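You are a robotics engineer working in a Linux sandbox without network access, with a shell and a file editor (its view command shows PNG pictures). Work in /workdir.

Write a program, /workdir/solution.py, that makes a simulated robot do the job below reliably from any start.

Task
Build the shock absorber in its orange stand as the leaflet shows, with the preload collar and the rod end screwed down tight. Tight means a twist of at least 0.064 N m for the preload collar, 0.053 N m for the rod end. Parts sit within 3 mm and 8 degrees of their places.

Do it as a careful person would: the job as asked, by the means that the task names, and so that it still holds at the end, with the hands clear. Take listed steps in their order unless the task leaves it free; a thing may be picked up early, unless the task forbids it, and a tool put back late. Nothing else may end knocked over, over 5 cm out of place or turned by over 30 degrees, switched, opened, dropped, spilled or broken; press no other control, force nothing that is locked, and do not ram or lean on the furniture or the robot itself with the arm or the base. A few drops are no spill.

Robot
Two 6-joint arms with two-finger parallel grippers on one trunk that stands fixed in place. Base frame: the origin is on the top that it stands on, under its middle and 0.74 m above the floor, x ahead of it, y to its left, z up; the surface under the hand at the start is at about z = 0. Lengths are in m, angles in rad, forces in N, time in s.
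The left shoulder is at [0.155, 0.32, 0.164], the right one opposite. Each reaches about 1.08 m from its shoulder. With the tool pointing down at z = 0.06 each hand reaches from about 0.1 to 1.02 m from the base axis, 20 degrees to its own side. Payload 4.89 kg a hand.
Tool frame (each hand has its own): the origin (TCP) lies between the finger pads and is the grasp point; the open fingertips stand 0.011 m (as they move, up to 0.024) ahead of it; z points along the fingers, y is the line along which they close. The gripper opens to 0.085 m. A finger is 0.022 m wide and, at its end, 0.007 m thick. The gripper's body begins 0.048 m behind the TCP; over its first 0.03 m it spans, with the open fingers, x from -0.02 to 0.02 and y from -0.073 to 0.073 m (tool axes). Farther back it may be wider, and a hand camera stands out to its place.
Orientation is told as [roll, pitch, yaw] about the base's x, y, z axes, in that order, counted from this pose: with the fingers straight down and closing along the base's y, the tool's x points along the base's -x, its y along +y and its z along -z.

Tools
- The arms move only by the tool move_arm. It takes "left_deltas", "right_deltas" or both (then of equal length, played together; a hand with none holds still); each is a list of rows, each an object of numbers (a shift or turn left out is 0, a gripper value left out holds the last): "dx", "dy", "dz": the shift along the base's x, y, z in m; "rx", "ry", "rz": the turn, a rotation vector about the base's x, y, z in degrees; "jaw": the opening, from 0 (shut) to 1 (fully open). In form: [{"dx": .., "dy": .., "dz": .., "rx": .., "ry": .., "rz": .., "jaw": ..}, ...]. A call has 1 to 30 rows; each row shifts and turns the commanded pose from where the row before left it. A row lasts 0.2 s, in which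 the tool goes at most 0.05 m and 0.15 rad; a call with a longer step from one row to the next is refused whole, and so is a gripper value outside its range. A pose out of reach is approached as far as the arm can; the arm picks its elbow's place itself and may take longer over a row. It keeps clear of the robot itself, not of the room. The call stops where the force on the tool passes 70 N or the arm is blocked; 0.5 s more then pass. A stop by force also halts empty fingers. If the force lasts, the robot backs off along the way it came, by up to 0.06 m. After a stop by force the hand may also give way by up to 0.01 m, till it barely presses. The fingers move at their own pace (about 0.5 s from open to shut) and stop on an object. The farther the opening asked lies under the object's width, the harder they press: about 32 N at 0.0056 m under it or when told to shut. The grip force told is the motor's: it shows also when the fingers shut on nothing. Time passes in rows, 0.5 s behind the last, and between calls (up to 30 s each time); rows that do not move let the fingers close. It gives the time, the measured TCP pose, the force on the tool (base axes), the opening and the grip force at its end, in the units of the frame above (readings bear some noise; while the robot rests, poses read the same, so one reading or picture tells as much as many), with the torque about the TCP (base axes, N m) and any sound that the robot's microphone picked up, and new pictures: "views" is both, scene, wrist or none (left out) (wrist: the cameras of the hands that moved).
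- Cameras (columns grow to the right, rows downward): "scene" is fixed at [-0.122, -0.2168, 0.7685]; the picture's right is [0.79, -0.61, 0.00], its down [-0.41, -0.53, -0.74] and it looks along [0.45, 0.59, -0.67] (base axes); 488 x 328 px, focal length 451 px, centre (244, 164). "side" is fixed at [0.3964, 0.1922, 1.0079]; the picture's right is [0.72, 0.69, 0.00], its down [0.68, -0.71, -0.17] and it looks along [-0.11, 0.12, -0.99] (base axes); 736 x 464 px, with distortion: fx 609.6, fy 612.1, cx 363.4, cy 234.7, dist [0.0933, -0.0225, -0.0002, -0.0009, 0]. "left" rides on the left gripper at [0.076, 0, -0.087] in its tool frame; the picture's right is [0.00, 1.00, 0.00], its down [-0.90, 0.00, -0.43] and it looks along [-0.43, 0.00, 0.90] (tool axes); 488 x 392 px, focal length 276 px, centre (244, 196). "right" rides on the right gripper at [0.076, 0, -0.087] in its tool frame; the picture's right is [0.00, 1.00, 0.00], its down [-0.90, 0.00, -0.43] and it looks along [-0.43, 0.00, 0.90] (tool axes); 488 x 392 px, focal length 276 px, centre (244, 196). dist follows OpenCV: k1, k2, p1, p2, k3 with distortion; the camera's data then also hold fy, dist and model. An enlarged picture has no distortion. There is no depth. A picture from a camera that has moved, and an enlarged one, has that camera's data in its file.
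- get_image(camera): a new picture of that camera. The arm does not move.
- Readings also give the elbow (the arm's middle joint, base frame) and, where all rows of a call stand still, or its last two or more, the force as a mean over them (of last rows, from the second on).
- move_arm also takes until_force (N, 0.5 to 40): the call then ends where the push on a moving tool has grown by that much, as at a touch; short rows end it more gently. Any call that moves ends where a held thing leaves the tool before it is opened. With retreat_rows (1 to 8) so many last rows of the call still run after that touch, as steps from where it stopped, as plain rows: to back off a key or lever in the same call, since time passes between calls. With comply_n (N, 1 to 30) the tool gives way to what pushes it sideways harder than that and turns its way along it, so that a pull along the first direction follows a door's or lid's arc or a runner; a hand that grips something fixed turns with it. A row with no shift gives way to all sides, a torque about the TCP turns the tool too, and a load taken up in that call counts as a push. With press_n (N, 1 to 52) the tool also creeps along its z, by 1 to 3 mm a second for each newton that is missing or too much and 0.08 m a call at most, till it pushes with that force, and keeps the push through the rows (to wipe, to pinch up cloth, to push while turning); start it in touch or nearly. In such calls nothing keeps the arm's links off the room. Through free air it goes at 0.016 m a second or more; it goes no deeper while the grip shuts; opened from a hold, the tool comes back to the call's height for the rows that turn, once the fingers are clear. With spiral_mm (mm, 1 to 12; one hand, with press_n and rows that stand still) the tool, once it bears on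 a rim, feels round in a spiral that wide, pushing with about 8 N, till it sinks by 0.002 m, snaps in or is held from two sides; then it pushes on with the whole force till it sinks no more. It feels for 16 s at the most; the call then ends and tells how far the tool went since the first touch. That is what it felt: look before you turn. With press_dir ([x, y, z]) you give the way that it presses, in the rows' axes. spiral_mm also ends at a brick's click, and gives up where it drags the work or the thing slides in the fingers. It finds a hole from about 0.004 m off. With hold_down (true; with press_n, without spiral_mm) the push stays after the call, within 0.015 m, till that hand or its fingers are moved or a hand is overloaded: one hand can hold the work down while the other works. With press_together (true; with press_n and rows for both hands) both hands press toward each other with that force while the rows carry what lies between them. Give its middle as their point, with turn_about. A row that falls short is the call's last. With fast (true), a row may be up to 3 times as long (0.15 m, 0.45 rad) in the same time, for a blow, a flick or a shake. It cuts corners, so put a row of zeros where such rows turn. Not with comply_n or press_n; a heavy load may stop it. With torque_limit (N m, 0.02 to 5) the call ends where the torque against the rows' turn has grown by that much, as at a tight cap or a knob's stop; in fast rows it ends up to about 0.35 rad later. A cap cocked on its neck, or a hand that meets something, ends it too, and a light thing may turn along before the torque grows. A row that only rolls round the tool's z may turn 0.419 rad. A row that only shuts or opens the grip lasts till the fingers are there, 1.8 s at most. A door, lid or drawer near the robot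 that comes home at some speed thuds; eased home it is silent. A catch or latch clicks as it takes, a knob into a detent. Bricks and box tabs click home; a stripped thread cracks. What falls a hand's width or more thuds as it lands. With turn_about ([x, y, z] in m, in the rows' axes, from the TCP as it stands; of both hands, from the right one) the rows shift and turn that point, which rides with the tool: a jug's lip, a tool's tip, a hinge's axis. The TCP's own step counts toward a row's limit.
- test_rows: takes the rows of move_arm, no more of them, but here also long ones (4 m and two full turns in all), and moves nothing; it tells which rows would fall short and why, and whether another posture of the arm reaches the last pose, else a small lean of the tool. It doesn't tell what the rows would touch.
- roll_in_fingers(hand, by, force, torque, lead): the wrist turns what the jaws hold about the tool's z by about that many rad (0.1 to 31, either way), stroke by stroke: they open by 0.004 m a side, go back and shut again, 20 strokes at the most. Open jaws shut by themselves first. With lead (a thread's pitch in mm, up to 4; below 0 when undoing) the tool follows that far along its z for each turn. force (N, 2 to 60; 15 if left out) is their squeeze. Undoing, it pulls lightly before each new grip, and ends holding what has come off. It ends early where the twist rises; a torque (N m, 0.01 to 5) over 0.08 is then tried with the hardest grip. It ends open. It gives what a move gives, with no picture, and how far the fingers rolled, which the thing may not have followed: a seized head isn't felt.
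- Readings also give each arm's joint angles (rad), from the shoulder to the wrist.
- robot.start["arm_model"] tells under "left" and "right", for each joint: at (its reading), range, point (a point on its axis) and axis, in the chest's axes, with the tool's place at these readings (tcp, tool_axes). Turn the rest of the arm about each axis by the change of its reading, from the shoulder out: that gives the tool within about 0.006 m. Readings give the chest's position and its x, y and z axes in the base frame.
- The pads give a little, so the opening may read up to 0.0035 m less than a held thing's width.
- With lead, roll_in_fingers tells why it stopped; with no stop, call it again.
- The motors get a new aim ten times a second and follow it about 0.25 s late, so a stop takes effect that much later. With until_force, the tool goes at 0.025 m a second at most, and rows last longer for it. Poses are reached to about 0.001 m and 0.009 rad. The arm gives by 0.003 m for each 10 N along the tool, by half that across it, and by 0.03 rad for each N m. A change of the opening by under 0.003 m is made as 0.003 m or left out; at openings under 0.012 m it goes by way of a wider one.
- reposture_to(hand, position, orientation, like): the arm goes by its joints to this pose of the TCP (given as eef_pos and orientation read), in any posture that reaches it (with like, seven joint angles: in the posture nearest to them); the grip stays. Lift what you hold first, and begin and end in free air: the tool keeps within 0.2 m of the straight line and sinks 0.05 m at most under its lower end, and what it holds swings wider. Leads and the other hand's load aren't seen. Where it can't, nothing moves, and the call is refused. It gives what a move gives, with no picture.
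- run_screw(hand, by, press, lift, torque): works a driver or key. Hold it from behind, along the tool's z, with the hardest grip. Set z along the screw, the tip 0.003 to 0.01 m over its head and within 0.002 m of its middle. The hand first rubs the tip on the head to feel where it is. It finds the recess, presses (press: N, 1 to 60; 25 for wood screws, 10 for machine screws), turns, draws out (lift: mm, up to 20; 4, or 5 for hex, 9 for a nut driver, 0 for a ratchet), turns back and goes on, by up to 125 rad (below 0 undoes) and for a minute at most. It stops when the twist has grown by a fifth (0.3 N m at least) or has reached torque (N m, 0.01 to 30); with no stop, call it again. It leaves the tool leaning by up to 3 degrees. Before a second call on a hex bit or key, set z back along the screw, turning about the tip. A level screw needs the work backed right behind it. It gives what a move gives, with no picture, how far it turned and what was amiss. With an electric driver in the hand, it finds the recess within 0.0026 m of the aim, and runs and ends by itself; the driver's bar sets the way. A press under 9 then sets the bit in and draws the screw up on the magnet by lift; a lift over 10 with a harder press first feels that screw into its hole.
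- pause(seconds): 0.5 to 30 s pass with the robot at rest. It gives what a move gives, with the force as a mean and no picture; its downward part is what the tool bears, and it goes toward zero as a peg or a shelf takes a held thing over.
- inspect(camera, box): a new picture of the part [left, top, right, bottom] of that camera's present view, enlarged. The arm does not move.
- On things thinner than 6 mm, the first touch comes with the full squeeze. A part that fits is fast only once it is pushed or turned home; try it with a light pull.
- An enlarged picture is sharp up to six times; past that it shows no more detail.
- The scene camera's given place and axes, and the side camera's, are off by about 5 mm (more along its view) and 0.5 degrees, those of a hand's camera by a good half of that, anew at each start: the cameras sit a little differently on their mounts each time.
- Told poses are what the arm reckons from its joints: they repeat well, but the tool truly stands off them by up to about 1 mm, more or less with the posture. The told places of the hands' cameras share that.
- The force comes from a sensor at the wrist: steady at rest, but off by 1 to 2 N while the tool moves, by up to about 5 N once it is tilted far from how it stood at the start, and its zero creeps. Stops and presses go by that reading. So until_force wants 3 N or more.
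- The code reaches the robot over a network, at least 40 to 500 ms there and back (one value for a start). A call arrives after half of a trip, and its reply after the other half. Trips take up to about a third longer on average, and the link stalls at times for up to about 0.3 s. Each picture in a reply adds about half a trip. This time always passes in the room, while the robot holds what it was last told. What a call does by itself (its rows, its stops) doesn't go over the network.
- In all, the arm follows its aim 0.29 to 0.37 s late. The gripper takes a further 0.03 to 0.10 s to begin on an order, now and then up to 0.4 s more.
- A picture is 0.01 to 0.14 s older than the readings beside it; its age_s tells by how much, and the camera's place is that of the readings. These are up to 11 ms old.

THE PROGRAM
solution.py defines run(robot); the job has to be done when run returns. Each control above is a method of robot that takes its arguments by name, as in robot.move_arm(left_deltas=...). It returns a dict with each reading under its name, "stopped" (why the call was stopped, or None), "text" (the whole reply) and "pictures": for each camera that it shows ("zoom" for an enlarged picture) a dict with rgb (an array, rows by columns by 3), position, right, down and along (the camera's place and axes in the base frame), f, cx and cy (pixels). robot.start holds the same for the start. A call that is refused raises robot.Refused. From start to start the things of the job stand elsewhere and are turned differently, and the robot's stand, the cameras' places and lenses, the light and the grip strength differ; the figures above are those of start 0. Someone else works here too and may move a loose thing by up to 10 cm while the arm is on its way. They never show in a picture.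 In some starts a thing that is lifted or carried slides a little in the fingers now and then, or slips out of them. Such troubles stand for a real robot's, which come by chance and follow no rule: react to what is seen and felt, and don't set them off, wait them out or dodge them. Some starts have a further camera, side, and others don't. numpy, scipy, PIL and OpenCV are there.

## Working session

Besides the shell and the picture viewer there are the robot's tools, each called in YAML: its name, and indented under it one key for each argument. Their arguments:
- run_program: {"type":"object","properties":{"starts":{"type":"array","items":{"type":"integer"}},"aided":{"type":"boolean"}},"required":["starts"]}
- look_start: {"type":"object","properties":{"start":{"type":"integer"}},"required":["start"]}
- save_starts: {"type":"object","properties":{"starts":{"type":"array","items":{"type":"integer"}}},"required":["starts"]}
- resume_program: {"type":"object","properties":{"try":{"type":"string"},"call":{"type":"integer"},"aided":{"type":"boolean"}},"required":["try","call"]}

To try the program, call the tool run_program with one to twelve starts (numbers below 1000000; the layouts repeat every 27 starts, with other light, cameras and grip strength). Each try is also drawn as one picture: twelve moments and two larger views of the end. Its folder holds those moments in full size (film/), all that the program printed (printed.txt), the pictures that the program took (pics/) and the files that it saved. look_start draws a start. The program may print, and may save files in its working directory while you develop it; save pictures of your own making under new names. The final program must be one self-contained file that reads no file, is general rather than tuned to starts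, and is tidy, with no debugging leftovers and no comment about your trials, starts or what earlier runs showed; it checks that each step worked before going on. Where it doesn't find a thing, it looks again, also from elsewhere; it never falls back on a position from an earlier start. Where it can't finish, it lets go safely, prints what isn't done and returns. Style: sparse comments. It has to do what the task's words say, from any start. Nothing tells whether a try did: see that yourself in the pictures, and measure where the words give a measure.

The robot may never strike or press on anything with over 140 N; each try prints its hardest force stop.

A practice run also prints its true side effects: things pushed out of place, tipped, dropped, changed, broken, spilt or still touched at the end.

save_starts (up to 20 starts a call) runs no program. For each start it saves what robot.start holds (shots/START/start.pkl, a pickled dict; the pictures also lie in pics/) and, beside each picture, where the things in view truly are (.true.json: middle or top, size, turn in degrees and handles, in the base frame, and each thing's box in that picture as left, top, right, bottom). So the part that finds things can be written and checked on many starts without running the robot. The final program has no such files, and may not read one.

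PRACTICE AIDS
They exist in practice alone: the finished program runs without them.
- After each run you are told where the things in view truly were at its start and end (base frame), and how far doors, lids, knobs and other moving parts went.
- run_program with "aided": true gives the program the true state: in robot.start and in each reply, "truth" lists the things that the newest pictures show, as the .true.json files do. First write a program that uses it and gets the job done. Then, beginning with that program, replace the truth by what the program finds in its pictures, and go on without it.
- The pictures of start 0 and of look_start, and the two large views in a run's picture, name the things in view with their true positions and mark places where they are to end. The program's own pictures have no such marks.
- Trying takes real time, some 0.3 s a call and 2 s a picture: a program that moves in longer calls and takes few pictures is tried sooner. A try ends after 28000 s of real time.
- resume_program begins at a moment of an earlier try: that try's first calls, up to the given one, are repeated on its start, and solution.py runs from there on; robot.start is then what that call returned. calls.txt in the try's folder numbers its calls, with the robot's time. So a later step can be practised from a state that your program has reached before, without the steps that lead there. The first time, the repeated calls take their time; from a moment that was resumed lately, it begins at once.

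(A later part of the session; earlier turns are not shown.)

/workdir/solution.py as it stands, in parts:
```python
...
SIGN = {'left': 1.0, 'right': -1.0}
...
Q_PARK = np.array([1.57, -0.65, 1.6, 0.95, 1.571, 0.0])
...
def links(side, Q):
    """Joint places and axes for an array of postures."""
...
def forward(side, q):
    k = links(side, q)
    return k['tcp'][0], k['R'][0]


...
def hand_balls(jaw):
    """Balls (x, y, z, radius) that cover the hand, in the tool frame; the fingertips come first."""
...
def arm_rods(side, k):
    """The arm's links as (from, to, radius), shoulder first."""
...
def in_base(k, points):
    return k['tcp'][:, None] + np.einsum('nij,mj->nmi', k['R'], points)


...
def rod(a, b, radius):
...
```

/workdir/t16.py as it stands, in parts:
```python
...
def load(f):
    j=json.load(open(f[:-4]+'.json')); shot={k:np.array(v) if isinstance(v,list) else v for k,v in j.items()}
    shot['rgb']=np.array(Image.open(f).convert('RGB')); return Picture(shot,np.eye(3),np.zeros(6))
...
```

run_program:
  starts: [184,185,186,187,188,189,190,191,192,193,194,195]

```text
start 184: the program ran to its end; ended at 886 s after 507 calls; force stops 0; side effects: none; picture: runs/078_start184/film.png
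truly, at the start (base frame, m): short spring middle [0.244, 0.136, 0.009], turned 18.0 degrees; spring coupler middle [0.23, 0.23, 0.007], turned -130.0 degrees; long spring middle [0.204, 0.35, 0.023], turned 162.0 degrees; spring seat middle [0.442, 0.11, 0.006], turned -79.0 degrees; preload collar middle [0.364, 0.153, 0.006], turned 179.0 degrees; rod end middle [0.192, -0.016, 0.005], turned 98.0 degrees; leaflet middle [0.59, 0.362, 0.133], turned -92.0 degrees; peg stand middle [0.36, -0.02, 0.009], turned -90.0 degrees; gearbox cover middle [0.375, -0.278, 0.016], turned -87.0 degrees
truly, at the end (base frame, m): short spring middle [0.3, 0.17, 0.058], turned -67.0 degrees; spring coupler middle [0.3, 0.17, 0.07], turned -107.0 degrees; bump stop middle [0.3, 0.17, 0.099], turned -170.0 degrees; long spring middle [0.299, 0.17, 0.096], turned -158.0 degrees; spring seat middle [0.3, 0.17, 0.121], turned -126.0 degrees; preload collar middle [0.3, 0.17, 0.046], turned 172.0 degrees; rod end middle [0.3, 0.17, 0.141], turned -89.0 degrees
spring coupler: the fingers did not close on it
The shock absorber is built.

start 185: the program ran to its end; ended at 756 s after 416 calls; force stops 0; side effects: none; picture: runs/078_start185/film.png
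truly, at the start (base frame, m): short spring middle [0.373, -0.01, 0.009], turned 148.0 degrees; spring coupler middle [0.215, 0.318, 0.007], turned 168.0 degrees; bump stop middle [0.252, 0.254, 0.007], turned -168.0 degrees; long spring middle [0.185, 0.467, 0.023], turned 172.0 degrees; spring seat middle [0.288, 0.037, 0.006], turned 113.0 degrees; preload collar middle [0.352, 0.342, 0.006], turned -5.0 degrees; rod end middle [0.377, 0.259, 0.005], turned 42.0 degrees; leaflet middle [0.603, 0.247, 0.133], turned -85.0 degrees; peg stand middle [0.36, 0.08, 0.009], turned -90.0 degrees; gearbox cover middle [0.375, -0.178, 0.016], turned -87.0 degrees; shock body middle [0.3, 0.27, 0.075], turned -90.0 degrees; skate bearing middle [0.276, -0.138, 0.017], turned -90.0 degrees
truly, at the end (base frame, m): short spring middle [0.3, 0.27, 0.058], turned 75.0 degrees; spring coupler middle [0.3, 0.27, 0.07], turned -106.0 degrees; bump stop middle [0.3, 0.27, 0.099], turned -29.0 degrees; long spring middle [0.3, 0.27, 0.096], turned 149.0 degrees; spring seat middle [0.3, 0.27, 0.121], turned 57.0 degrees; preload collar middle [0.3, 0.27, 0.046], turned -12.0 degrees; rod end middle [0.3, 0.27, 0.141], turned -90.0 degrees
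long spring: the fingers did not close on it
The shock absorber is built.

start 186: the program ran to its end; ended at 825 s after 418 calls; force stops 0; side effects: none; picture: runs/078_start186/film.png
truly, at the start (base frame, m): short spring middle [0.215, 0.121, 0.009], turned 94.0 degrees; spring coupler middle [0.098, 0.244, 0.007], turned -52.0 degrees; bump stop middle [0.164, 0.285, 0.007], turned -145.0 degrees; long spring middle [0.171, 0.202, 0.023], turned 77.0 degrees; spring seat middle [0.177, 0.333, 0.006], turned 69.0 degrees; preload collar middle [0.306, 0.434, 0.006], turned -103.0 degrees; rod end middle [0.209, 0.259, 0.005], turned 27.0 degrees; leaflet middle [0.553, 0.359, 0.133], turned -83.0 degrees; peg stand middle [0.31, 0.13, 0.009], turned -90.0 degrees; gearbox cover middle [0.325, -0.128, 0.016], turned -87.0 degrees; shock body middle [0.25, 0.32, 0.075], turned -90.0 degrees; bearing rack middle [0.205, -0.13, 0.009], turned -90.0 degrees
truly, at the end (base frame, m): short spring middle [0.25, 0.32, 0.058], turned 30.0 degrees; spring coupler middle [0.25, 0.32, 0.07], turned -88.0 degrees; bump stop middle [0.25, 0.32, 0.099], turned -121.0 degrees; long spring middle [0.25, 0.32, 0.096], turned 50.0 degrees; spring seat middle [0.25, 0.32, 0.121], turned 31.0 degrees; preload collar middle [0.25, 0.32, 0.046], turned -81.0 degrees; rod end middle [0.25, 0.32, 0.141], turned 90.0 degrees
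The shock absorber is built.

start 187: the program ran to its end; ended at 949 s after 447 calls; force stops 0; side effects: none; picture: runs/078_start187/film.png
truly, at the start (base frame, m): short spring middle [0.247, 0.095, 0.009], turned 138.0 degrees; spring coupler middle [0.345, 0.5, 0.007], turned 137.0 degrees; bump stop middle [0.378, 0.283, 0.007], turned -165.0 degrees; long spring middle [0.164, 0.303, 0.023], turned -164.0 degrees; spring seat middle [0.308, 0.091, 0.006], turned 70.0 degrees; preload collar middle [0.418, 0.469, 0.006], turned 68.0 degrees; rod end middle [0.423, 0.215, 0.005], turned 146.0 degrees; gearbox cover middle [0.325, -0.078, 0.016], turned -87.0 degrees; shock body middle [0.25, 0.37, 0.075], turned -90.0 degrees; skate bearing middle [0.226, -0.038, 0.017], turned -90.0 degrees; leaflet middle [0.559, 0.466, 0.133], turned -91.0 degrees; peg stand middle [0.31, 0.18, 0.009], turned -90.0 degrees; skate bearing middle [0.226, -0.08, 0.017], turned -90.0 degrees; skate bearing middle [0.184, -0.038, 0.017], turned -90.0 degrees; skate bearing middle [0.226, -0.122, 0.017], turned -90.0 degrees; bearing rack middle [0.205, -0.08, 0.009], turned -90.0 degrees
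truly, at the end (base frame, m): short spring middle [0.25, 0.37, 0.058], turned 57.0 degrees; spring coupler middle [0.25, 0.37, 0.07], turned 165.0 degrees; bump stop middle [0.25, 0.37, 0.099], turned -26.0 degrees; long spring middle [0.25, 0.37, 0.096], turned 174.0 degrees; spring seat middle [0.25, 0.37, 0.121], turned -12.0 degrees; preload collar middle [0.25, 0.37, 0.046], turned 106.0 degrees; rod end middle [0.25, 0.37, 0.141], turned 90.0 degrees
The shock absorber is built.

start 188: the program ran to its end; ended at 837 s after 414 calls; force stops 0; side effects: none; picture: runs/078_start188/film.png
truly, at the start (base frame, m): short spring middle [0.416, 0.28, 0.009], turned -141.0 degrees; spring coupler middle [0.3, 0.242, 0.007], turned -29.0 degrees; bump stop middle [0.338, 0.504, 0.007], turned 25.0 degrees; long spring middle [0.24, 0.285, 0.023], turned -2.0 degrees; spring seat middle [0.317, 0.075, 0.006], turned -82.0 degrees; preload collar middle [0.389, 0.348, 0.006], turned -102.0 degrees; rod end middle [0.325, 0.435, 0.005], turned 11.0 degrees; peg stand middle [0.36, 0.13, 0.009], turned -90.0 degrees; gearbox cover middle [0.375, -0.128, 0.016], turned -87.0 degrees; skate bearing middle [0.276, -0.088, 0.017], turned -90.0 degrees; skate bearing middle [0.234, -0.088, 0.017], turned -90.0 degrees; skate bearing middle [0.276, -0.13, 0.017], turned -90.0 degrees; skate bearing middle [0.234, -0.13, 0.017], turned -90.0 degrees; bearing rack middle [0.255, -0.13, 0.009], turned -90.0 degrees; shock body middle [0.3, 0.32, 0.075], turned -90.0 degrees; skate bearing middle [0.276, -0.172, 0.017], turned -90.0 degrees
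truly, at the end (base frame, m): short spring middle [0.3, 0.32, 0.058], turned -140.0 degrees; spring coupler middle [0.301, 0.32, 0.07], turned -50.0 degrees; bump stop middle [0.3, 0.32, 0.099], turned 60.0 degrees; long spring middle [0.301, 0.32, 0.096], turned 17.0 degrees; spring seat middle [0.3, 0.32, 0.121], turned -164.0 degrees; preload collar middle [0.3, 0.32, 0.046], turned -75.0 degrees; rod end middle [0.3, 0.32, 0.141], turned 90.0 degrees
The shock absorber is built.

start 189: the program ran to its end; ended at 827 s after 482 calls; force stops 0; side effects: none; picture: runs/078_start189/film.png
truly, at the start (base frame, m): short spring middle [0.317, 0.192, 0.009], turned -175.0 degrees; spring coupler middle [0.089, 0.308, 0.007], turned 67.0 degrees; bump stop middle [0.159, 0.261, 0.007], turned -45.0 degrees; long spring middle [0.368, 0.243, 0.023], turned 59.0 degrees; spring seat middle [0.329, 0.316, 0.006], turned -58.0 degrees; preload collar middle [0.2, 0.343, 0.006], turned -35.0 degrees; rod end middle [0.389, 0.289, 0.005], turned 120.0 degrees; peg stand middle [0.31, 0.13, 0.009], turned -90.0 degrees; leaflet middle [0.545, 0.451, 0.133], turned -84.0 degrees; gearbox cover middle [0.325, -0.128, 0.016], turned -87.0 degrees; bearing rack middle [0.205, -0.13, 0.009], turned -90.0 degrees; shock body middle [0.25, 0.32, 0.075], turned -90.0 degrees
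truly, at the end (base frame, m): short spring middle [0.25, 0.32, 0.058], turned -106.0 degrees; bump stop middle [0.25, 0.32, 0.099], turned -57.0 degrees; long spring middle [0.249, 0.32, 0.096], turned 58.0 degrees; spring seat middle [0.25, 0.32, 0.121], turned -59.0 degrees; preload collar middle [0.25, 0.32, 0.046], turned -67.0 degrees; rod end middle [0.25, 0.32, 0.141], turned 90.0 degrees
The shock absorber is built.

start 190: the program ran to its end; ended at 868 s after 416 calls; force stops 0; side effects: none; picture: runs/078_start190/film.png
truly, at the start (base frame, m): short spring middle [0.204, 0.198, 0.009], turned -9.0 degrees; spring coupler middle [0.191, 0.343, 0.007], turned 35.0 degrees; bump stop middle [0.094, 0.249, 0.007], turned -74.0 degrees; long spring middle [0.376, 0.332, 0.023], turned 156.0 degrees; spring seat middle [0.172, 0.046, 0.006], turned -1.0 degrees; preload collar middle [0.245, 0.111, 0.006], turned 142.0 degrees; rod end middle [0.306, 0.353, 0.005], turned 64.0 degrees; leaflet middle [0.53, 0.405, 0.133], turned -89.0 degrees; peg stand middle [0.31, 0.08, 0.009], turned -90.0 degrees; shock body middle [0.25, 0.27, 0.075], turned -90.0 degrees; gearbox cover middle [0.325, -0.178, 0.016], turned -87.0 degrees
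truly, at the end (base frame, m): short spring middle [0.25, 0.27, 0.058], turned -9.0 degrees; spring coupler middle [0.251, 0.27, 0.07], turned -25.0 degrees; bump stop middle [0.25, 0.27, 0.099], turned -81.0 degrees; long spring middle [0.25, 0.27, 0.096], turned -165.0 degrees; spring seat middle [0.25, 0.27, 0.121], turned -63.0 degrees; preload collar middle [0.25, 0.27, 0.046], turned 90.0 degrees; rod end middle [0.25, 0.27, 0.141], turned 90.0 degrees
The shock absorber is built.

start 191: the program ran to its end; ended at 806 s after 389 calls; force stops 0; side effects: none; picture: runs/078_start191/film.png
truly, at the start (base frame, m): short spring middle [0.412, -0.295, 0.009], turned -180.0 degrees; spring coupler middle [0.21, -0.1, 0.007], turned 160.0 degrees; bump stop middle [0.243, -0.208, 0.007], turned 27.0 degrees; long spring middle [0.261, 0.084, 0.023], turned 160.0 degrees; spring seat middle [0.094, -0.065, 0.006], turned 105.0 degrees; preload collar middle [0.358, -0.157, 0.006], turned -23.0 degrees; rod end middle [0.306, -0.282, 0.005], turned -32.0 degrees; shock body middle [0.3, -0.13, 0.075], turned -90.0 degrees; leaflet middle [0.595, -0.08, 0.133], turned -98.0 degrees; gearbox cover middle [0.375, -0.578, 0.016], turned -87.0 degrees; skate bearing middle [0.276, -0.538, 0.017], turned -90.0 degrees; skate bearing middle [0.276, -0.58, 0.017], turned -90.0 degrees; skate bearing middle [0.276, -0.622, 0.017], turned -90.0 degrees; skate bearing middle [0.234, -0.538, 0.017], turned -90.0 degrees; peg stand middle [0.36, -0.32, 0.009], turned -90.0 degrees; skate bearing middle [0.234, -0.58, 0.017], turned -90.0 degrees
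truly, at the end (base frame, m): short spring middle [0.3, -0.13, 0.058], turned -61.0 degrees; spring coupler middle [0.3, -0.13, 0.07], turned -152.0 degrees; bump stop middle [0.3, -0.13, 0.099], turned 2.0 degrees; long spring middle [0.299, -0.13, 0.096], turned 137.0 degrees; spring seat middle [0.3, -0.13, 0.121], turned 120.0 degrees; preload collar middle [0.3, -0.13, 0.046], turned -56.0 degrees; rod end middle [0.3, -0.13, 0.141], turned -90.0 degrees
The shock absorber is built.

start 192: the program ran to its end; ended at 974 s after 495 calls; force stops 0; side effects: none; picture: runs/078_start192/film.png
truly, at the start (base frame, m): short spring middle [0.374, 0.23, 0.009], turned -121.0 degrees; spring coupler middle [0.452, 0.263, 0.007], turned 108.0 degrees; bump stop middle [0.271, 0.219, 0.007], turned 48.0 degrees; long spring middle [0.186, 0.126, 0.023], turned -132.0 degrees; spring seat middle [0.415, 0.083, 0.006], turned 102.0 degrees; preload collar middle [0.297, 0.474, 0.006], turned -66.0 degrees; rod end middle [0.256, 0.35, 0.005], turned 48.0 degrees; peg stand middle [0.36, 0.08, 0.009], turned -90.0 degrees; shock body middle [0.3, 0.27, 0.075], turned -90.0 degrees; skate bearing middle [0.276, -0.138, 0.017], turned -90.0 degrees; gearbox cover middle [0.375, -0.178, 0.016], turned -87.0 degrees; skate bearing middle [0.234, -0.138, 0.017], turned -90.0 degrees; skate bearing middle [0.276, -0.18, 0.017], turned -90.0 degrees; skate bearing middle [0.234, -0.18, 0.017], turned -90.0 degrees; bearing rack middle [0.255, -0.18, 0.009], turned -90.0 degrees; skate bearing middle [0.276, -0.222, 0.017], turned -90.0 degrees
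truly, at the end (base frame, m): short spring middle [0.3, 0.27, 0.058], turned -118.0 degrees; spring coupler middle [0.3, 0.27, 0.07], turned 111.0 degrees; bump stop middle [0.3, 0.27, 0.099], turned 102.0 degrees; long spring middle [0.3, 0.27, 0.096], turned 156.0 degrees; spring seat middle [0.3, 0.27, 0.121], turned 18.0 degrees; preload collar middle [0.3, 0.27, 0.046], turned -74.0 degrees; rod end middle [0.3, 0.27, 0.141], turned -89.0 degrees
spring seat: the fingers cannot get round it
The shock absorber is built.

start 193: the program ran to its end; ended at 745 s after 390 calls; force stops 0; side effects: none; picture: runs/078_start193/film.png
truly, at the start (base frame, m): short spring middle [0.288, -0.125, 0.009], turned 17.0 degrees; spring coupler middle [0.297, 0.099, 0.007], turned 158.0 degrees; bump stop middle [0.32, 0.027, 0.007], turned 12.0 degrees; long spring middle [0.454, -0.064, 0.023], turned 18.0 degrees; spring seat middle [0.494, -0.273, 0.006], turned 164.0 degrees; preload collar middle [0.23, -0.006, 0.006], turned 78.0 degrees; rod end middle [0.214, -0.117, 0.005], turned -66.0 degrees; leaflet middle [0.627, 0.112, 0.133], turned -90.0 degrees; leaflet middle [0.619, -0.72, 0.133], turned -90.0 degrees; gearbox cover middle [0.375, -0.478, 0.016], turned -87.0 degrees; shock body middle [0.3, -0.03, 0.075], turned -90.0 degrees
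truly, at the end (base frame, m): short spring middle [0.3, -0.03, 0.058], turned -45.0 degrees; spring coupler middle [0.3, -0.03, 0.07], turned 135.0 degrees; bump stop middle [0.3, -0.03, 0.099], turned -121.0 degrees; long spring middle [0.3, -0.03, 0.096], turned 73.0 degrees; spring seat middle [0.3, -0.03, 0.121], turned 25.0 degrees; preload collar middle [0.3, -0.03, 0.046], turned 136.0 degrees; rod end middle [0.3, -0.03, 0.141], turned -89.0 degrees
The shock absorber is built.

start 194: the program ran to its end; ended at 968 s after 500 calls; force stops 0; side effects: none; picture: runs/078_start194/film.png
truly, at the start (base frame, m): short spring middle [0.437, 0.194, 0.009], turned -42.0 degrees; spring coupler middle [0.189, 0.322, 0.007], turned 16.0 degrees; bump stop middle [0.21, 0.363, 0.007], turned -67.0 degrees; long spring middle [0.237, 0.447, 0.023], turned -147.0 degrees; spring seat middle [0.274, 0.545, 0.006], turned 47.0 degrees; preload collar middle [0.254, 0.306, 0.006], turned -152.0 degrees; rod end middle [0.149, 0.065, 0.005], turned 171.0 degrees; leaflet middle [0.564, 0.465, 0.133], turned -90.0 degrees; peg stand middle [0.31, 0.18, 0.009], turned -90.0 degrees; gearbox cover middle [0.325, -0.078, 0.016], turned -87.0 degrees; skate bearing middle [0.226, -0.038, 0.017], turned -90.0 degrees; shock body middle [0.25, 0.37, 0.075], turned -90.0 degrees; skate bearing middle [0.226, -0.08, 0.017], turned -90.0 degrees; skate bearing middle [0.184, -0.038, 0.017], turned -90.0 degrees; skate bearing middle [0.226, -0.122, 0.017], turned -90.0 degrees; bearing rack middle [0.205, -0.08, 0.009], turned -90.0 degrees
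truly, at the end (base frame, m): short spring middle [0.25, 0.37, 0.058], turned 159.0 degrees; spring coupler middle [0.25, 0.37, 0.07], turned 56.0 degrees; bump stop middle [0.25, 0.37, 0.099], turned -87.0 degrees; long spring middle [0.249, 0.37, 0.096], turned -158.0 degrees; spring seat middle [0.25, 0.37, 0.121], turned 65.0 degrees; preload collar middle [0.25, 0.37, 0.046], turned -144.0 degrees; rod end middle [0.25, 0.37, 0.141], turned 90.0 degrees
The shock absorber is built.

start 195: the program ran to its end; ended at 841 s after 451 calls; force stops 0; side effects: none; picture: runs/078_start195/film.png
truly, at the start (base frame, m): short spring middle [0.061, 0.169, 0.009], turned 35.0 degrees; spring coupler middle [0.259, 0.463, 0.007], turned 87.0 degrees; bump stop middle [0.161, 0.077, 0.007], turned 71.0 degrees; long spring middle [0.197, 0.552, 0.023], turned 142.0 degrees; spring seat middle [0.17, 0.262, 0.006], turned 119.0 degrees; preload collar middle [0.255, 0.206, 0.006], turned -15.0 degrees; rod end middle [0.185, 0.388, 0.005], turned 34.0 degrees; leaflet middle [0.509, 0.389, 0.133], turned -89.0 degrees; peg stand middle [0.31, 0.13, 0.009], turned -90.0 degrees; gearbox cover middle [0.325, -0.128, 0.016], turned -87.0 degrees; skate bearing middle [0.226, -0.088, 0.017], turned -90.0 degrees; shock body middle [0.25, 0.32, 0.075], turned -90.0 degrees; skate bearing middle [0.226, -0.13, 0.017], turned -90.0 degrees; skate bearing middle [0.184, -0.088, 0.017], turned -90.0 degrees
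truly, at the end (base frame, m): short spring middle [0.25, 0.32, 0.058], turned -36.0 degrees; spring coupler middle [0.25, 0.32, 0.07], turned 90.0 degrees; bump stop middle [0.25, 0.32, 0.099], turned -1.0 degrees; long spring middle [0.25, 0.319, 0.096], turned 135.0 degrees; spring seat middle [0.25, 0.319, 0.121], turned 110.0 degrees; preload collar middle [0.25, 0.32, 0.046], turned -62.0 degrees; rod end middle [0.25, 0.32, 0.141], turned 90.0 degrees
The shock absorber is built.
```

View /workdir/runs/078_start189/film.png

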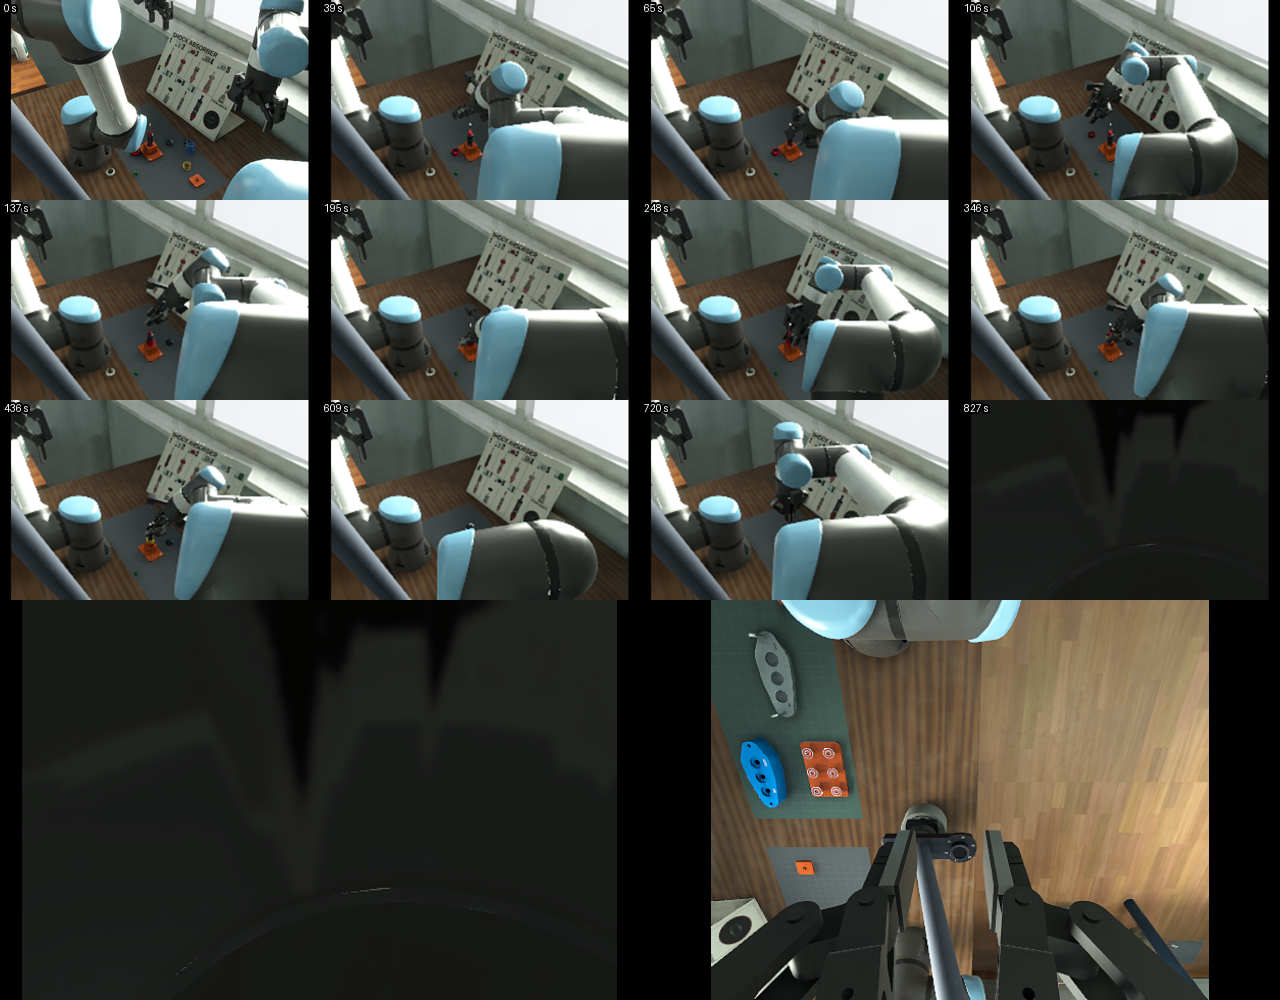

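```bash
cd /workdir && ls runs/078_start189 runs/078_start189/film; ls runs/078_start189/pics | tail -12; cat runs/078_start192/printed.txt; head -c 1500 runs/078_start192/calls.txt; cat summ.py | head -40; cat last.sh
```

```text
runs/078_start189:
calls.txt
film
film.png
pics
printed.txt
solution.py

runs/078_start189/film:
00_0s.png
01_39s.png
02_65s.png
03_106s.png
04_137s.png
05_195s.png
06_248s.png
07_346s.png
08_436s.png
09_609s.png
10_720s.png
11_827s.png
435_zoom.json
435_zoom.png
448_zoom.json
448_zoom.png
452_zoom.json
452_zoom.png
458_zoom.json
458_zoom.png
463_zoom.json
463_zoom.png
529_zoom.json
529_zoom.png
spring seat: the fingers cannot get round it
The shock absorber is built.
1 0.3 s test_rows
2 7.3 s move_arm
3 9.0 s move_arm
4 9.3 s test_rows
5 11.4 s move_arm
6 11.8 s get_image
7 12.2 s inspect
8 13.0 s test_rows
9 15.3 s move_arm
10 15.7 s get_image
11 16.2 s test_rows
12 18.7 s move_arm
13 19.1 s get_image
14 19.6 s test_rows
15 22.7 s move_arm
16 23.0 s get_image
17 23.6 s test_rows
18 30.1 s move_arm
19 30.4 s get_image
20 33.3 s test_rows
21 34.4 s move_arm
22 41.1 s move_arm
23 41.4 s inspect
24 42.1 s test_rows
25 47.2 s move_arm
26 47.6 s inspect
27 48.1 s test_rows
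28 51.3 s move_arm
29 51.6 s inspect
30 52.2 s test_rows
31 55.1 s move_arm
32 55.5 s inspect
33 56.1 s test_rows
34 60.2 s move_arm
35 60.6 s inspect
36 61.1 s test_rows
37 64.9 s move_arm
38 65.2 s inspect
39 65.8 s test_rows
40 67.9 s move_arm
41 68.2 s inspect
42 68.8 s inspect
43 69.5 s test_rows
44 70.8 s move_arm
45 73.6 s move_arm
46 73.9 s get_image
47 75.0 s inspect
48 75.9 s test_rows
49 78.0 s move_arm
50 78.3 s inspect
51 79.7 s move_arm
52 81.6 s move_arm
53 83.0 s move_arm
54 85.7 s move_arm
55 87.0 s move_arm
56 87.3 s test_rows
57 89.1 s move_arm
58 89.4 s test_rows
59 93.1 s move_arm
60 94.7 s move_arm
61 95.0 s inspect
62 96.8 s move_arm
63 98.1 s move_arm
64 105.1 s move_arm
65 110.2 s move_arm
66 111.6 s move_arm
67 111.9 s test_rows
68 113.8 s move_arm
69 114.1 s test_rows
70 118.0 s move_arm
71 118.4 s inspect
72 119.2 s test_rows
73 124.3 s move_arm
74 125.4 s move_arm
75 125.8 s test_rows
76 130.9 s move_arm
77 132.3 s move_arm
78 135.7 s move_arm
79import json,glob,os,pickle
for s in sorted(int(x) for x in os.listdir('shots')):
    st=pickle.load(open(f'shots/{s}/start.pkl','rb'))
    th={}
    for f in glob.glob(f'shots/{s}/pics/*.true.json'):
        for t in json.load(open(f))['things']:
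            th[(t['name'],tuple(t['centre']))]=t
    print('==',s,list(st['pictures']),st['left_eef_pos'],st['right_eef_pos'],st['left_orientation'],st['chest position'])
    for k in sorted(th):
        t=th[k]
        if t['name'] in('skate bearing',): continue
        print('   %-16s'%t['name'],t['centre'],t['size'],t['yaw'],t['tilt'],t['foot_top_z'])
#!/bin/bash
ls -d /workdir/runs/* | tail -${1:-1} | head -1
```

```bash
cd /workdir && cat > g8.py <<'EOF'
import glob,json,re
from solution import *
def dist(side,q,P):
    k=links(side,q)
    hand=in_base(k,hand_balls(.03)[:,:3])[0]
    d=min(rod(a[0],b[0],r)(P) for a,b,r in arm_rods(side,k))
    return min(d,(np.linalg.norm(hand-P,axis=1)-hand_balls(.03)[:,3]).min())
print(forward('right',Q_PARK),forward('left',Q_PARK))
rows=[]
for d in sorted(glob.glob('runs/07[48]_start*'))+sorted(glob.glob('runs/06[369]_start*')):
    out=[]
    for c in ('scene','side'):
        f=glob.glob(d+f'/pics/000_{c}.json')
        if f:
            P=np.array(json.load(open(f[0]))['position'])
            out+=[c,P.round(2),[round(float(dist(s,Q_PARK,P)),2) for s in SIGN]]
    print(d[5:],*out)
EOF
python3 g8.py | head -70; ls runs/078_start189/pics | grep -v json | tail -40 | tr '\n' ' '
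```

```text
(array([-0.07382194, -0.25823873,  0.48835539]), array([[-7.96326711e-04, -9.99999662e-01,  2.03673139e-04],
       [-9.99999683e-01,  7.96326694e-04, -1.62190412e-07],
       [-6.12323400e-17, -2.03673204e-04, -9.99999979e-01]])) (array([-0.07382194,  0.25823873,  0.48835539]), array([[-7.96326711e-04,  9.99999662e-01,  2.03673139e-04],
       [ 9.99999683e-01,  7.96326694e-04,  1.62190412e-07],
       [-6.12323400e-17,  2.03673204e-04, -9.99999979e-01]]))
074_start172 scene [ 0.69 -0.13  0.78] [0.74, 0.61] side [0.08 0.01 1.01] [0.34, 0.36]
074_start173 scene [ 0.01 -0.1   0.88] [0.34, 0.17] side [0.35 0.21 1.4 ] [0.69, 0.86]
074_start174 scene [-0.02  0.95  0.68] [0.26, 1.15] side [0.   0.   1.01] [0.32, 0.33]
074_start175 scene [-0.28 -0.3   0.82] [0.55, 0.18] side [ 0.15 -0.01  1.12] [0.46, 0.45]
074_start176 scene [0.67 0.36 0.8 ] [0.56, 0.89] side [0.2 0.7 0.4] [0.12, 0.95]
074_start177 scene [0.68 0.82 0.65] [0.6, 1.26] side [0.12 1.1  0.48] [0.36, 1.31]
074_start178 scene [0.62 0.08 0.93] [0.6, 0.68] side [-0.23 -0.44  0.48] [0.66, 0.18]
074_start179 scene [-0.17 -0.3   0.75] [0.52, 0.05] side [0.14 0.22 1.09] [0.34, 0.58]
074_start180 scene [0.2  0.66 0.65] [0.14, 0.9] side [0.14 0.11 1.46] [0.71, 0.78]
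074_start181 scene [-0.12 -0.19  0.8 ] [0.41, 0.05] side [0.35 0.34 1.11] [0.42, 0.77]
074_start182 scene [0.31 0.99 0.8 ] [0.44, 1.26] side [-0.07  1.18  0.34] [0.46, 1.39]
074_start183 scene [-0.13  0.25  0.92] [0.14, 0.49] side [ 0.18 -0.34  1.1 ] [0.69, 0.34]
078_start184 scene [ 0.   -0.23  0.9 ] [0.47, 0.13] side [0.35 0.29 1.08] [0.4, 0.72]
078_start185 scene [-0.11  0.05  0.85] [0.19, 0.28] side [0.61 0.39 1.4 ] [0.81, 1.09]
078_start186 scene [-0.1  -0.26  0.77] [0.47, -0.02] side [0.47 0.11 0.98] [0.48, 0.61]
078_start187 scene [-0.01 -0.18  0.85] [0.41, 0.1] side [0.39 0.33 1.04] [0.4, 0.75]
078_start188 scene [-0.1   0.02  0.84] [0.21, 0.25] side [0.54 0.38 1.03] [0.5, 0.87]
078_start189 scene [-0.1  -0.27  0.74] [0.48, -0.02] side [0.45 0.13 0.99] [0.46, 0.62]
078_start190 scene [ 0.31 -0.43  0.65] [0.73, 0.21] side [-0.28 -0.4   1.1 ] [0.72, 0.38]
078_start191 scene [-0.14  0.21  0.96] [0.18, 0.47] side [ 0.29 -0.26  1.47] [0.91, 0.73]
078_start192 scene [ 0.21 -0.26  0.75] [0.54, 0.12] side [-0.34 -0.54  0.68] [0.78, 0.26]
078_start193 scene [0.06 0.65 0.71] [0.11, 0.87] side [-0.07 -0.22  1.08] [0.53, 0.29]
078_start194 scene [-0.03  0.95  0.79] [0.33, 1.16] side [0.38 0.15 1.04] [0.44, 0.63]
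078_start195 scene [-0.12  0.05  0.84] [0.19, 0.27] side [0.63 0.27 1.35] [0.79, 1.0]
063_start136 scene [-0.09 -0.18  0.87] [0.41, 0.1] side [0.28 0.11 1.43] [0.72, 0.8]
063_start137 scene [0.17 0.56 0.71] [0.11, 0.8] side [-0.06  0.07  1.04] [0.3, 0.39]
063_start138 scene [ 0.27 -0.28  0.83] [0.6, 0.18] side [-0.03 -0.78  0.6 ] [0.98, 0.08]
063_start139 scene [0.64 0.46 0.84] [0.53, 0.95] side [-0.01  0.72  0.56] [0.01, 0.92]
063_start140 scene [-0.38  1.19  0.88] [0.64, 1.44] side [0.4  0.36 1.06] [0.42, 0.8]
063_start141 scene [-0.12  0.04  0.83] [0.19, 0.27] side [ 0.45 -0.39  0.64] [0.78, 0.34]
063_start142 scene [ 0.36 -0.53  0.68] [0.85, 0.27] side [0.04 0.11 1.06] [0.31, 0.45]
063_start143 scene [ 0.09 -0.47  0.41] [0.71, 0.15] side [0.08 0.2  0.98] [0.24, 0.49]
063_start144 scene [-0.1   0.03  0.84] [0.2, 0.25] side [0.53 0.41 1.06] [0.52, 0.91]
063_start145 scene [-0.29 -0.27  1.14] [0.65, 0.4] side [0.48 0.24 1.03] [0.47, 0.74]
063_start146 scene [-0.16 -0.37  1.16] [0.71, 0.39] side [0.28 0.16 1.12] [0.44, 0.61]
063_start162 scene [-0.13 -0.23  0.74] [0.45, 0.01] side [0.35 0.17 1.01] [0.39, 0.61]
066_start147 scene [-0.07 -0.16  0.91] [0.4, 0.14] side [0.33 0.37 1.08] [0.38, 0.76]
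066_start148 scene [0.62 0.63 0.95] [0.59, 1.09] side [-0.07 -0.25  0.95] [0.5, 0.15]
066_start149 scene [0.11 0.8  0.88] [0.34, 1.03] side [ 0.11 -0.13  1.  ] [0.45, 0.29]
066_start150 scene [-0.07  1.05  1.11] [0.65, 1.31] side [0.27 0.29 1.05] [0.33, 0.67]
066_start151 scene [-0.1   0.03  0.85] [0.2, 0.26] side [0.37 0.13 1.08] [0.46, 0.62]
066_start152 scene [-0.1   0.03  0.85] [0.2, 0.26] side [0.33 0.3  1.07] [0.38, 0.71]
066_start153 scene [0.13 0.65 0.66] [0.09, 0.87] side [-0.03 -0.22  1.07] [0.53, 0.28]
066_start154 scene [-0.19 -0.28  0.64] [0.49, 0.07] side [0.59 0.42 1.04] [0.55, 0.93]
066_start155 scene [0.16 0.97 0.79] [0.36, 1.2] side [-0.37  1.37  1.28] [1.01, 1.69]
066_start156 scene [-0.07  0.16  1.41] [0.62, 0.73] side [ 0.72 -0.28  1.41] [1.09, 0.89]
066_start157 scene [-0.21 -0.41  0.65] [0.62, 0.12] side [0.47 0.24 1.09] [0.5, 0.75]
066_start158 scene [0.7  0.67 0.92] [0.68, 1.18] side [-0.03 -0.09  0.92] [0.34, 0.19]
069_start159 scene [ 0.3  -0.41  0.66] [0.71, 0.2] side [-0.23 -0.43  0.33] [0.69, 0.12]
069_start160 scene [ 0.02 -0.16  0.84] [0.39, 0.11] side [-0.03  0.51  0.99] [0.25, 0.76]
069_start161 scene [ 0.11 -0.08  0.89] [0.36, 0.24] side [-0.61 -0.63  1.06] [1.03, 0.63]
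069_start163 scene [0.57 1.23 0.85] [0.77, 1.57] side [-0.34 -0.36  0.51] [0.61, 0.22]
069_start164 scene [ 0.73 -0.41  0.97] [0.99, 0.65] side [-0.1  -0.07  1.46] [0.74, 0.69]
069_start165 scene [-0.05 -0.11  0.83] [0.33, 0.12] side [0.47 0.29 1.05] [0.46, 0.78]
069_start166 scene [0.26 0.64 0.75] [0.23, 0.91] side [ 0.01 -0.07  1.12] [0.45, 0.37]
069_start167 scene [0.08 1.02 0.74] [0.36, 1.24] side [0.38 0.15 1.43] [0.75, 0.87]
069_start168 scene [-0.11  0.03  0.84] [0.2, 0.25] side [ 0.43 -0.04  1.35] [0.77, 0.73]
069_start169 scene [0.1  1.19 0.9 ] [0.59, 1.42] side [0.01 0.11 1.03] [0.28, 0.42]
069_start170 scene [0.65 0.74 0.72] [0.58, 1.18] side [0.06 0.05 0.93] [0.26, 0.33]
069_start171 scene [-0.11  0.03  0.84] [0.2, 0.26] side [0.69 0.09 0.93] [0.65, 0.74]
209_right.png 210_zoom.png 213_zoom.png 225_zoom.png 236_zoom.png 240_right.png 241_zoom.png 261_zoom.png 281_right.png 282_zoom.png 285_zoom.png 297_zoom.png 304_zoom.png 315_zoom.png 319_right.png 320_zoom.png 323_zoom.png 335_zoom.png 344_zoom.png 349_right.png 350_zoom.png 353_zoom.png 364_zoom.png 375_zoom.png 379_right.png 380_zoom.png 383_zoom.png 395_zoom.png 404_zoom.png 408_right.png 409_zoom.png 412_zoom.png 431_right.png 432_zoom.png 435_zoom.png 448_zoom.png 452_zoom.png 458_zoom.png 463_zoom.png 529_zoom.png 
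```

View /workdir/runs/078_start189/pics/404_zoom.png

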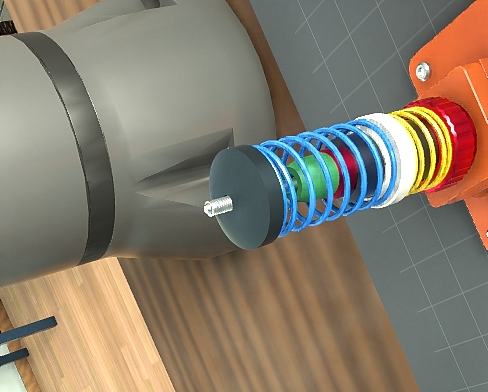

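```bash
cd /workdir && cat dev/arm.py; grep -n Q_PARK dev/{core,pic,chart,shape,arm,job,hook}.py; ls runs/078_start192/pics | grep -v json | tail -42 | tr '\n' ' '
```

```text
# ---------------------------------------------------------------- arms

CAMERA_AT = np.array([0.076, 0.0, -0.087])


class Arm:
    """One arm: its latest readings, its moves and its camera."""

    def __init__(self, robot, side):
        self.robot, self.side = robot, side
        self.view, self.lens = robot.start['pictures'][side], np.zeros(6)
        self.take(robot.start)
        self.aim_p, self.aim_R, self.jaw, self.held = self.p, self.R, self.width, None
        self.mount = self.R.T @ np.column_stack([self.view[k] for k in ('right', 'down', 'along')])

    def take(self, reply):
        def read(name):
            return np.array(reply[f'{self.side}_{name}'])
        self.p, self.q = read('eef_pos'), read('joint angles')[JOINTS]
        self.R = Rotation.from_euler('xyz', read('orientation')).as_matrix() @ TOOL_DOWN
        self.force, self.moment = read('contact_force'), read('moment')
        self.width, self.squeeze = float(read('grip_width')), float(read('grasp_force'))

    def ask(self, control, **arguments):
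        try:
            return getattr(self.robot, control)(**arguments)
        except self.robot.Refused as refusal:
            raise Trouble(f'{control} was refused: {refusal}') from refusal

    def rows(self, poses):
        """The rows that lead through the poses, and the pose that they end in."""
        rows, at, axes = [], self.aim_p, self.aim_R
        for p, R in poses:
            shift, spin = np.round(p - at, 4), np.round(np.degrees(rotvec(R @ axes.T)), 2)
            rows.append(dict(zip(('dx', 'dy', 'dz', 'rx', 'ry', 'rz'), map(float, np.r_[shift, spin]))))
            at, axes = at + shift, turn(rad(spin)) @ axes
        return rows, at, axes

    def can_follow(self, poses, then=()):
        """Whether the robot itself takes this run of poses, and then those few more."""
        rows = self.rows(poses[::-(len(poses) // (30 - len(then)) + 1)][::-1] + list(then))[0]
        text = self.ask('test_rows', **{self.side + '_deltas': rows})['text']
        log('ORACLE', text[:200]) if 'fall short' in text else None
        return 'fall short' not in text

    def play(self, poses, jaw=None, **options):
        """Moves through the poses, setting the jaw in the first row; True if a touch or twist ended the move."""
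        for first in range(0, len(poses), 30):
            rows, p, R = self.rows(poses[first:first + 30])
            if jaw is not None:
                self.jaw, rows[0]['jaw'] = jaw, float(np.clip(jaw / MAX_JAW, 0, 1))
            reply = self.ask('move_arm', **{self.side + '_deltas': rows}, **options)
            self.take(reply)
            why = reply['stopped'] or 'out of reach' in reply['text'] and 'out of reach'
            self.aim_p, self.aim_R = (self.p, self.R) if why else (p, R)
            if why and 'left the tool' in why:
                self.held = None
                raise Trouble('it slipped out of the fingers')
            if reply['stopped'] and options:
                return True
            if why:
                raise Trouble(f'the {self.side} arm was stopped: {why}')
        return False

    def reposture(self, q):
        p, R = forward(self.side, q)
        self.take(self.ask('reposture_to', hand=self.side, position=p.tolist(), like=np.insert(q, 2, 0).tolist(),
                           orientation=Rotation.from_matrix(R @ TOOL_DOWN).as_euler('xyz').tolist()))
        self.aim_p, self.aim_R = self.p, self.R

    def grip(self, jaw):
        self.play([(self.aim_p, self.aim_R)], jaw)

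    def let_go_twist(self, jaw):
        """Opens the fingers; gives the clockwise twist that they were putting on the thing."""
        loaded = self.moment[2]
        self.grip(jaw)
        return loaded - self.moment[2]

    def grips(self, width, under=0.0045):
        """Whether the fingers press on something about that wide."""
        return max(width - under, 0.003) < self.width < width + 0.003 and self.squeeze > 2

    def line(self, p, R=None, step=0.02, still=0, **options):
        R = self.aim_R if R is None else R
        spin = rotvec(R @ self.aim_R.T)
        n = int(max(np.linalg.norm(p - self.aim_p) / step, np.linalg.norm(spin) / 0.12)) + 1
        poses = [(self.aim_p + (p - self.aim_p) * t, turn(spin * t) @ self.aim_R) for t in np.arange(1, n + 1) / n]
        return self.play(poses + poses[-1:] * still, **options)

    def settle(self, p, R):
        """Goes there, then makes up for what the arm fell short."""
        self.line(p, R, still=2)
        self.line(2 * p - self.p, still=1)

    def lower(self, depth, force=4):
        """Goes straight down; True if it touched something on the way."""
        return self.line(self.aim_p - depth * UP, step=0.002, until_force=force)

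    def rise_to(self, height, step=0.02):
        """Goes straight up, after a small step aside if the robot's own body is in the way."""
        rise, back = (height - self.aim_p[2]) * UP, bearing(-self.aim_R[:, 2])
        if rise[2] <= 0:
            return
        steps = [r * level(back + a) for r in (0.004, 0.01) for a in rad([0, 60, -60, 120, -120, 180])]
        for aside in [0 * UP] + steps:
            if self.can_follow([(self.aim_p + aside + share * rise, self.aim_R) for share in np.linspace(0, 1, 9)]):
                if aside.any():
                    log('ASIDE', aside)
                    self.line(self.aim_p + aside)
                break
        self.line(self.aim_p + rise, step=step)

    def look(self, target=None, span=None):
        """The whole view, or one enlarged to show span metres round the target."""
        if target is None:
            return Picture(self.ask('get_image', camera=self.side)['pictures'][self.side], self.R, self.lens)
        axes = dict(zip(('right', 'down', 'along'), (self.R @ self.mount).T))
        whole = Picture({**self.view, **axes, 'position': self.p + self.R @ CAMERA_AT}, self.R, self.lens)
        size = np.array(whole.rgb.shape[1::-1], float)
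        half = size / 2 * np.clip(span * whole.scale(target) / size[1], 1 / 6, 1)
        middle = np.clip(whole.project(target), half, size - half)
        box = [float(x) for x in np.r_[middle - half, middle + half]]
        return Picture(self.ask('inspect', camera=self.side, box=box)['pictures']['zoom'], self.R, self.lens)

    def solids(self, q):
        k = links(self.side, q)
        hand = rod(k['tcp'][0], k['tcp'][0] - 0.2 * k['R'][0][:, 2], 0.09)
        return trunk(self.side) + [rod(a[0], b[0], r) for a, b, r in arm_rods(self.side, k)] + [hand]
dev/core.py:16:Q_PARK = np.array([1.57, -0.65, 1.6, 0.95, 1.571, 0.0])
dev/job.py:132:        robot = other.solids(Q_PARK if other is self.active else other.q) + MAST
dev/job.py:141:        if effort(arm.q, Q_PARK) < 0.05:
dev/job.py:144:        way = space.path(arm.q, Q_PARK, 100)
dev/job.py:145:        room = space.room(np.linspace(arm.q, Q_PARK, 100))
dev/job.py:150:            arm.reposture(Q_PARK)
313_zoom.png 316_zoom.png 328_zoom.png 339_zoom.png 343_right.png 344_zoom.png 347_right.png 348_zoom.png 351_right.png 352_zoom.png 355_right.png 356_zoom.png 362_right.png 363_zoom.png 366_right.png 367_zoom.png 370_right.png 371_zoom.png 374_right.png 375_zoom.png 378_right.png 381_right.png 385_right.png 388_right.png 391_right.png 392_zoom.png 395_zoom.png 407_zoom.png 416_zoom.png 420_right.png 421_zoom.png 424_right.png 425_zoom.png 428_zoom.png 447_right.png 448_zoom.png 451_zoom.png 464_zoom.png 468_zoom.png 474_zoom.png 479_zoom.png 544_zoom.png 
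```

```bash
cd /workdir && python3 - <<'EOF'
import cv2,numpy as np,json
d='runs/078_start192/pics/'
ns=['344','348','352','356','363','367','371','375','392','395']
ims=[]
for n in ns:
    im=cv2.resize(cv2.imread(d+n+'_zoom.png'),(260,208))
    j=json.load(open(d+n+'_zoom.json'))
    p=np.array(j['position']); ax=np.column_stack([j[k] for k in('right','down','along')])
    r=ax@np.array([244-j['cx'],196-j['cy'],j['f']]); at=p-r*(p[2]-.006)/r[2]
    cv2.putText(im,f'{n} {at[0]:.3f} {at[1]:.3f}',(3,14),0,.5,(0,255,255),1); ims.append(im)
cv2.imwrite('m.png',np.vstack([np.hstack(ims[:5]),np.hstack(ims[5:])]))
EOF
```

```text
(no output)
```

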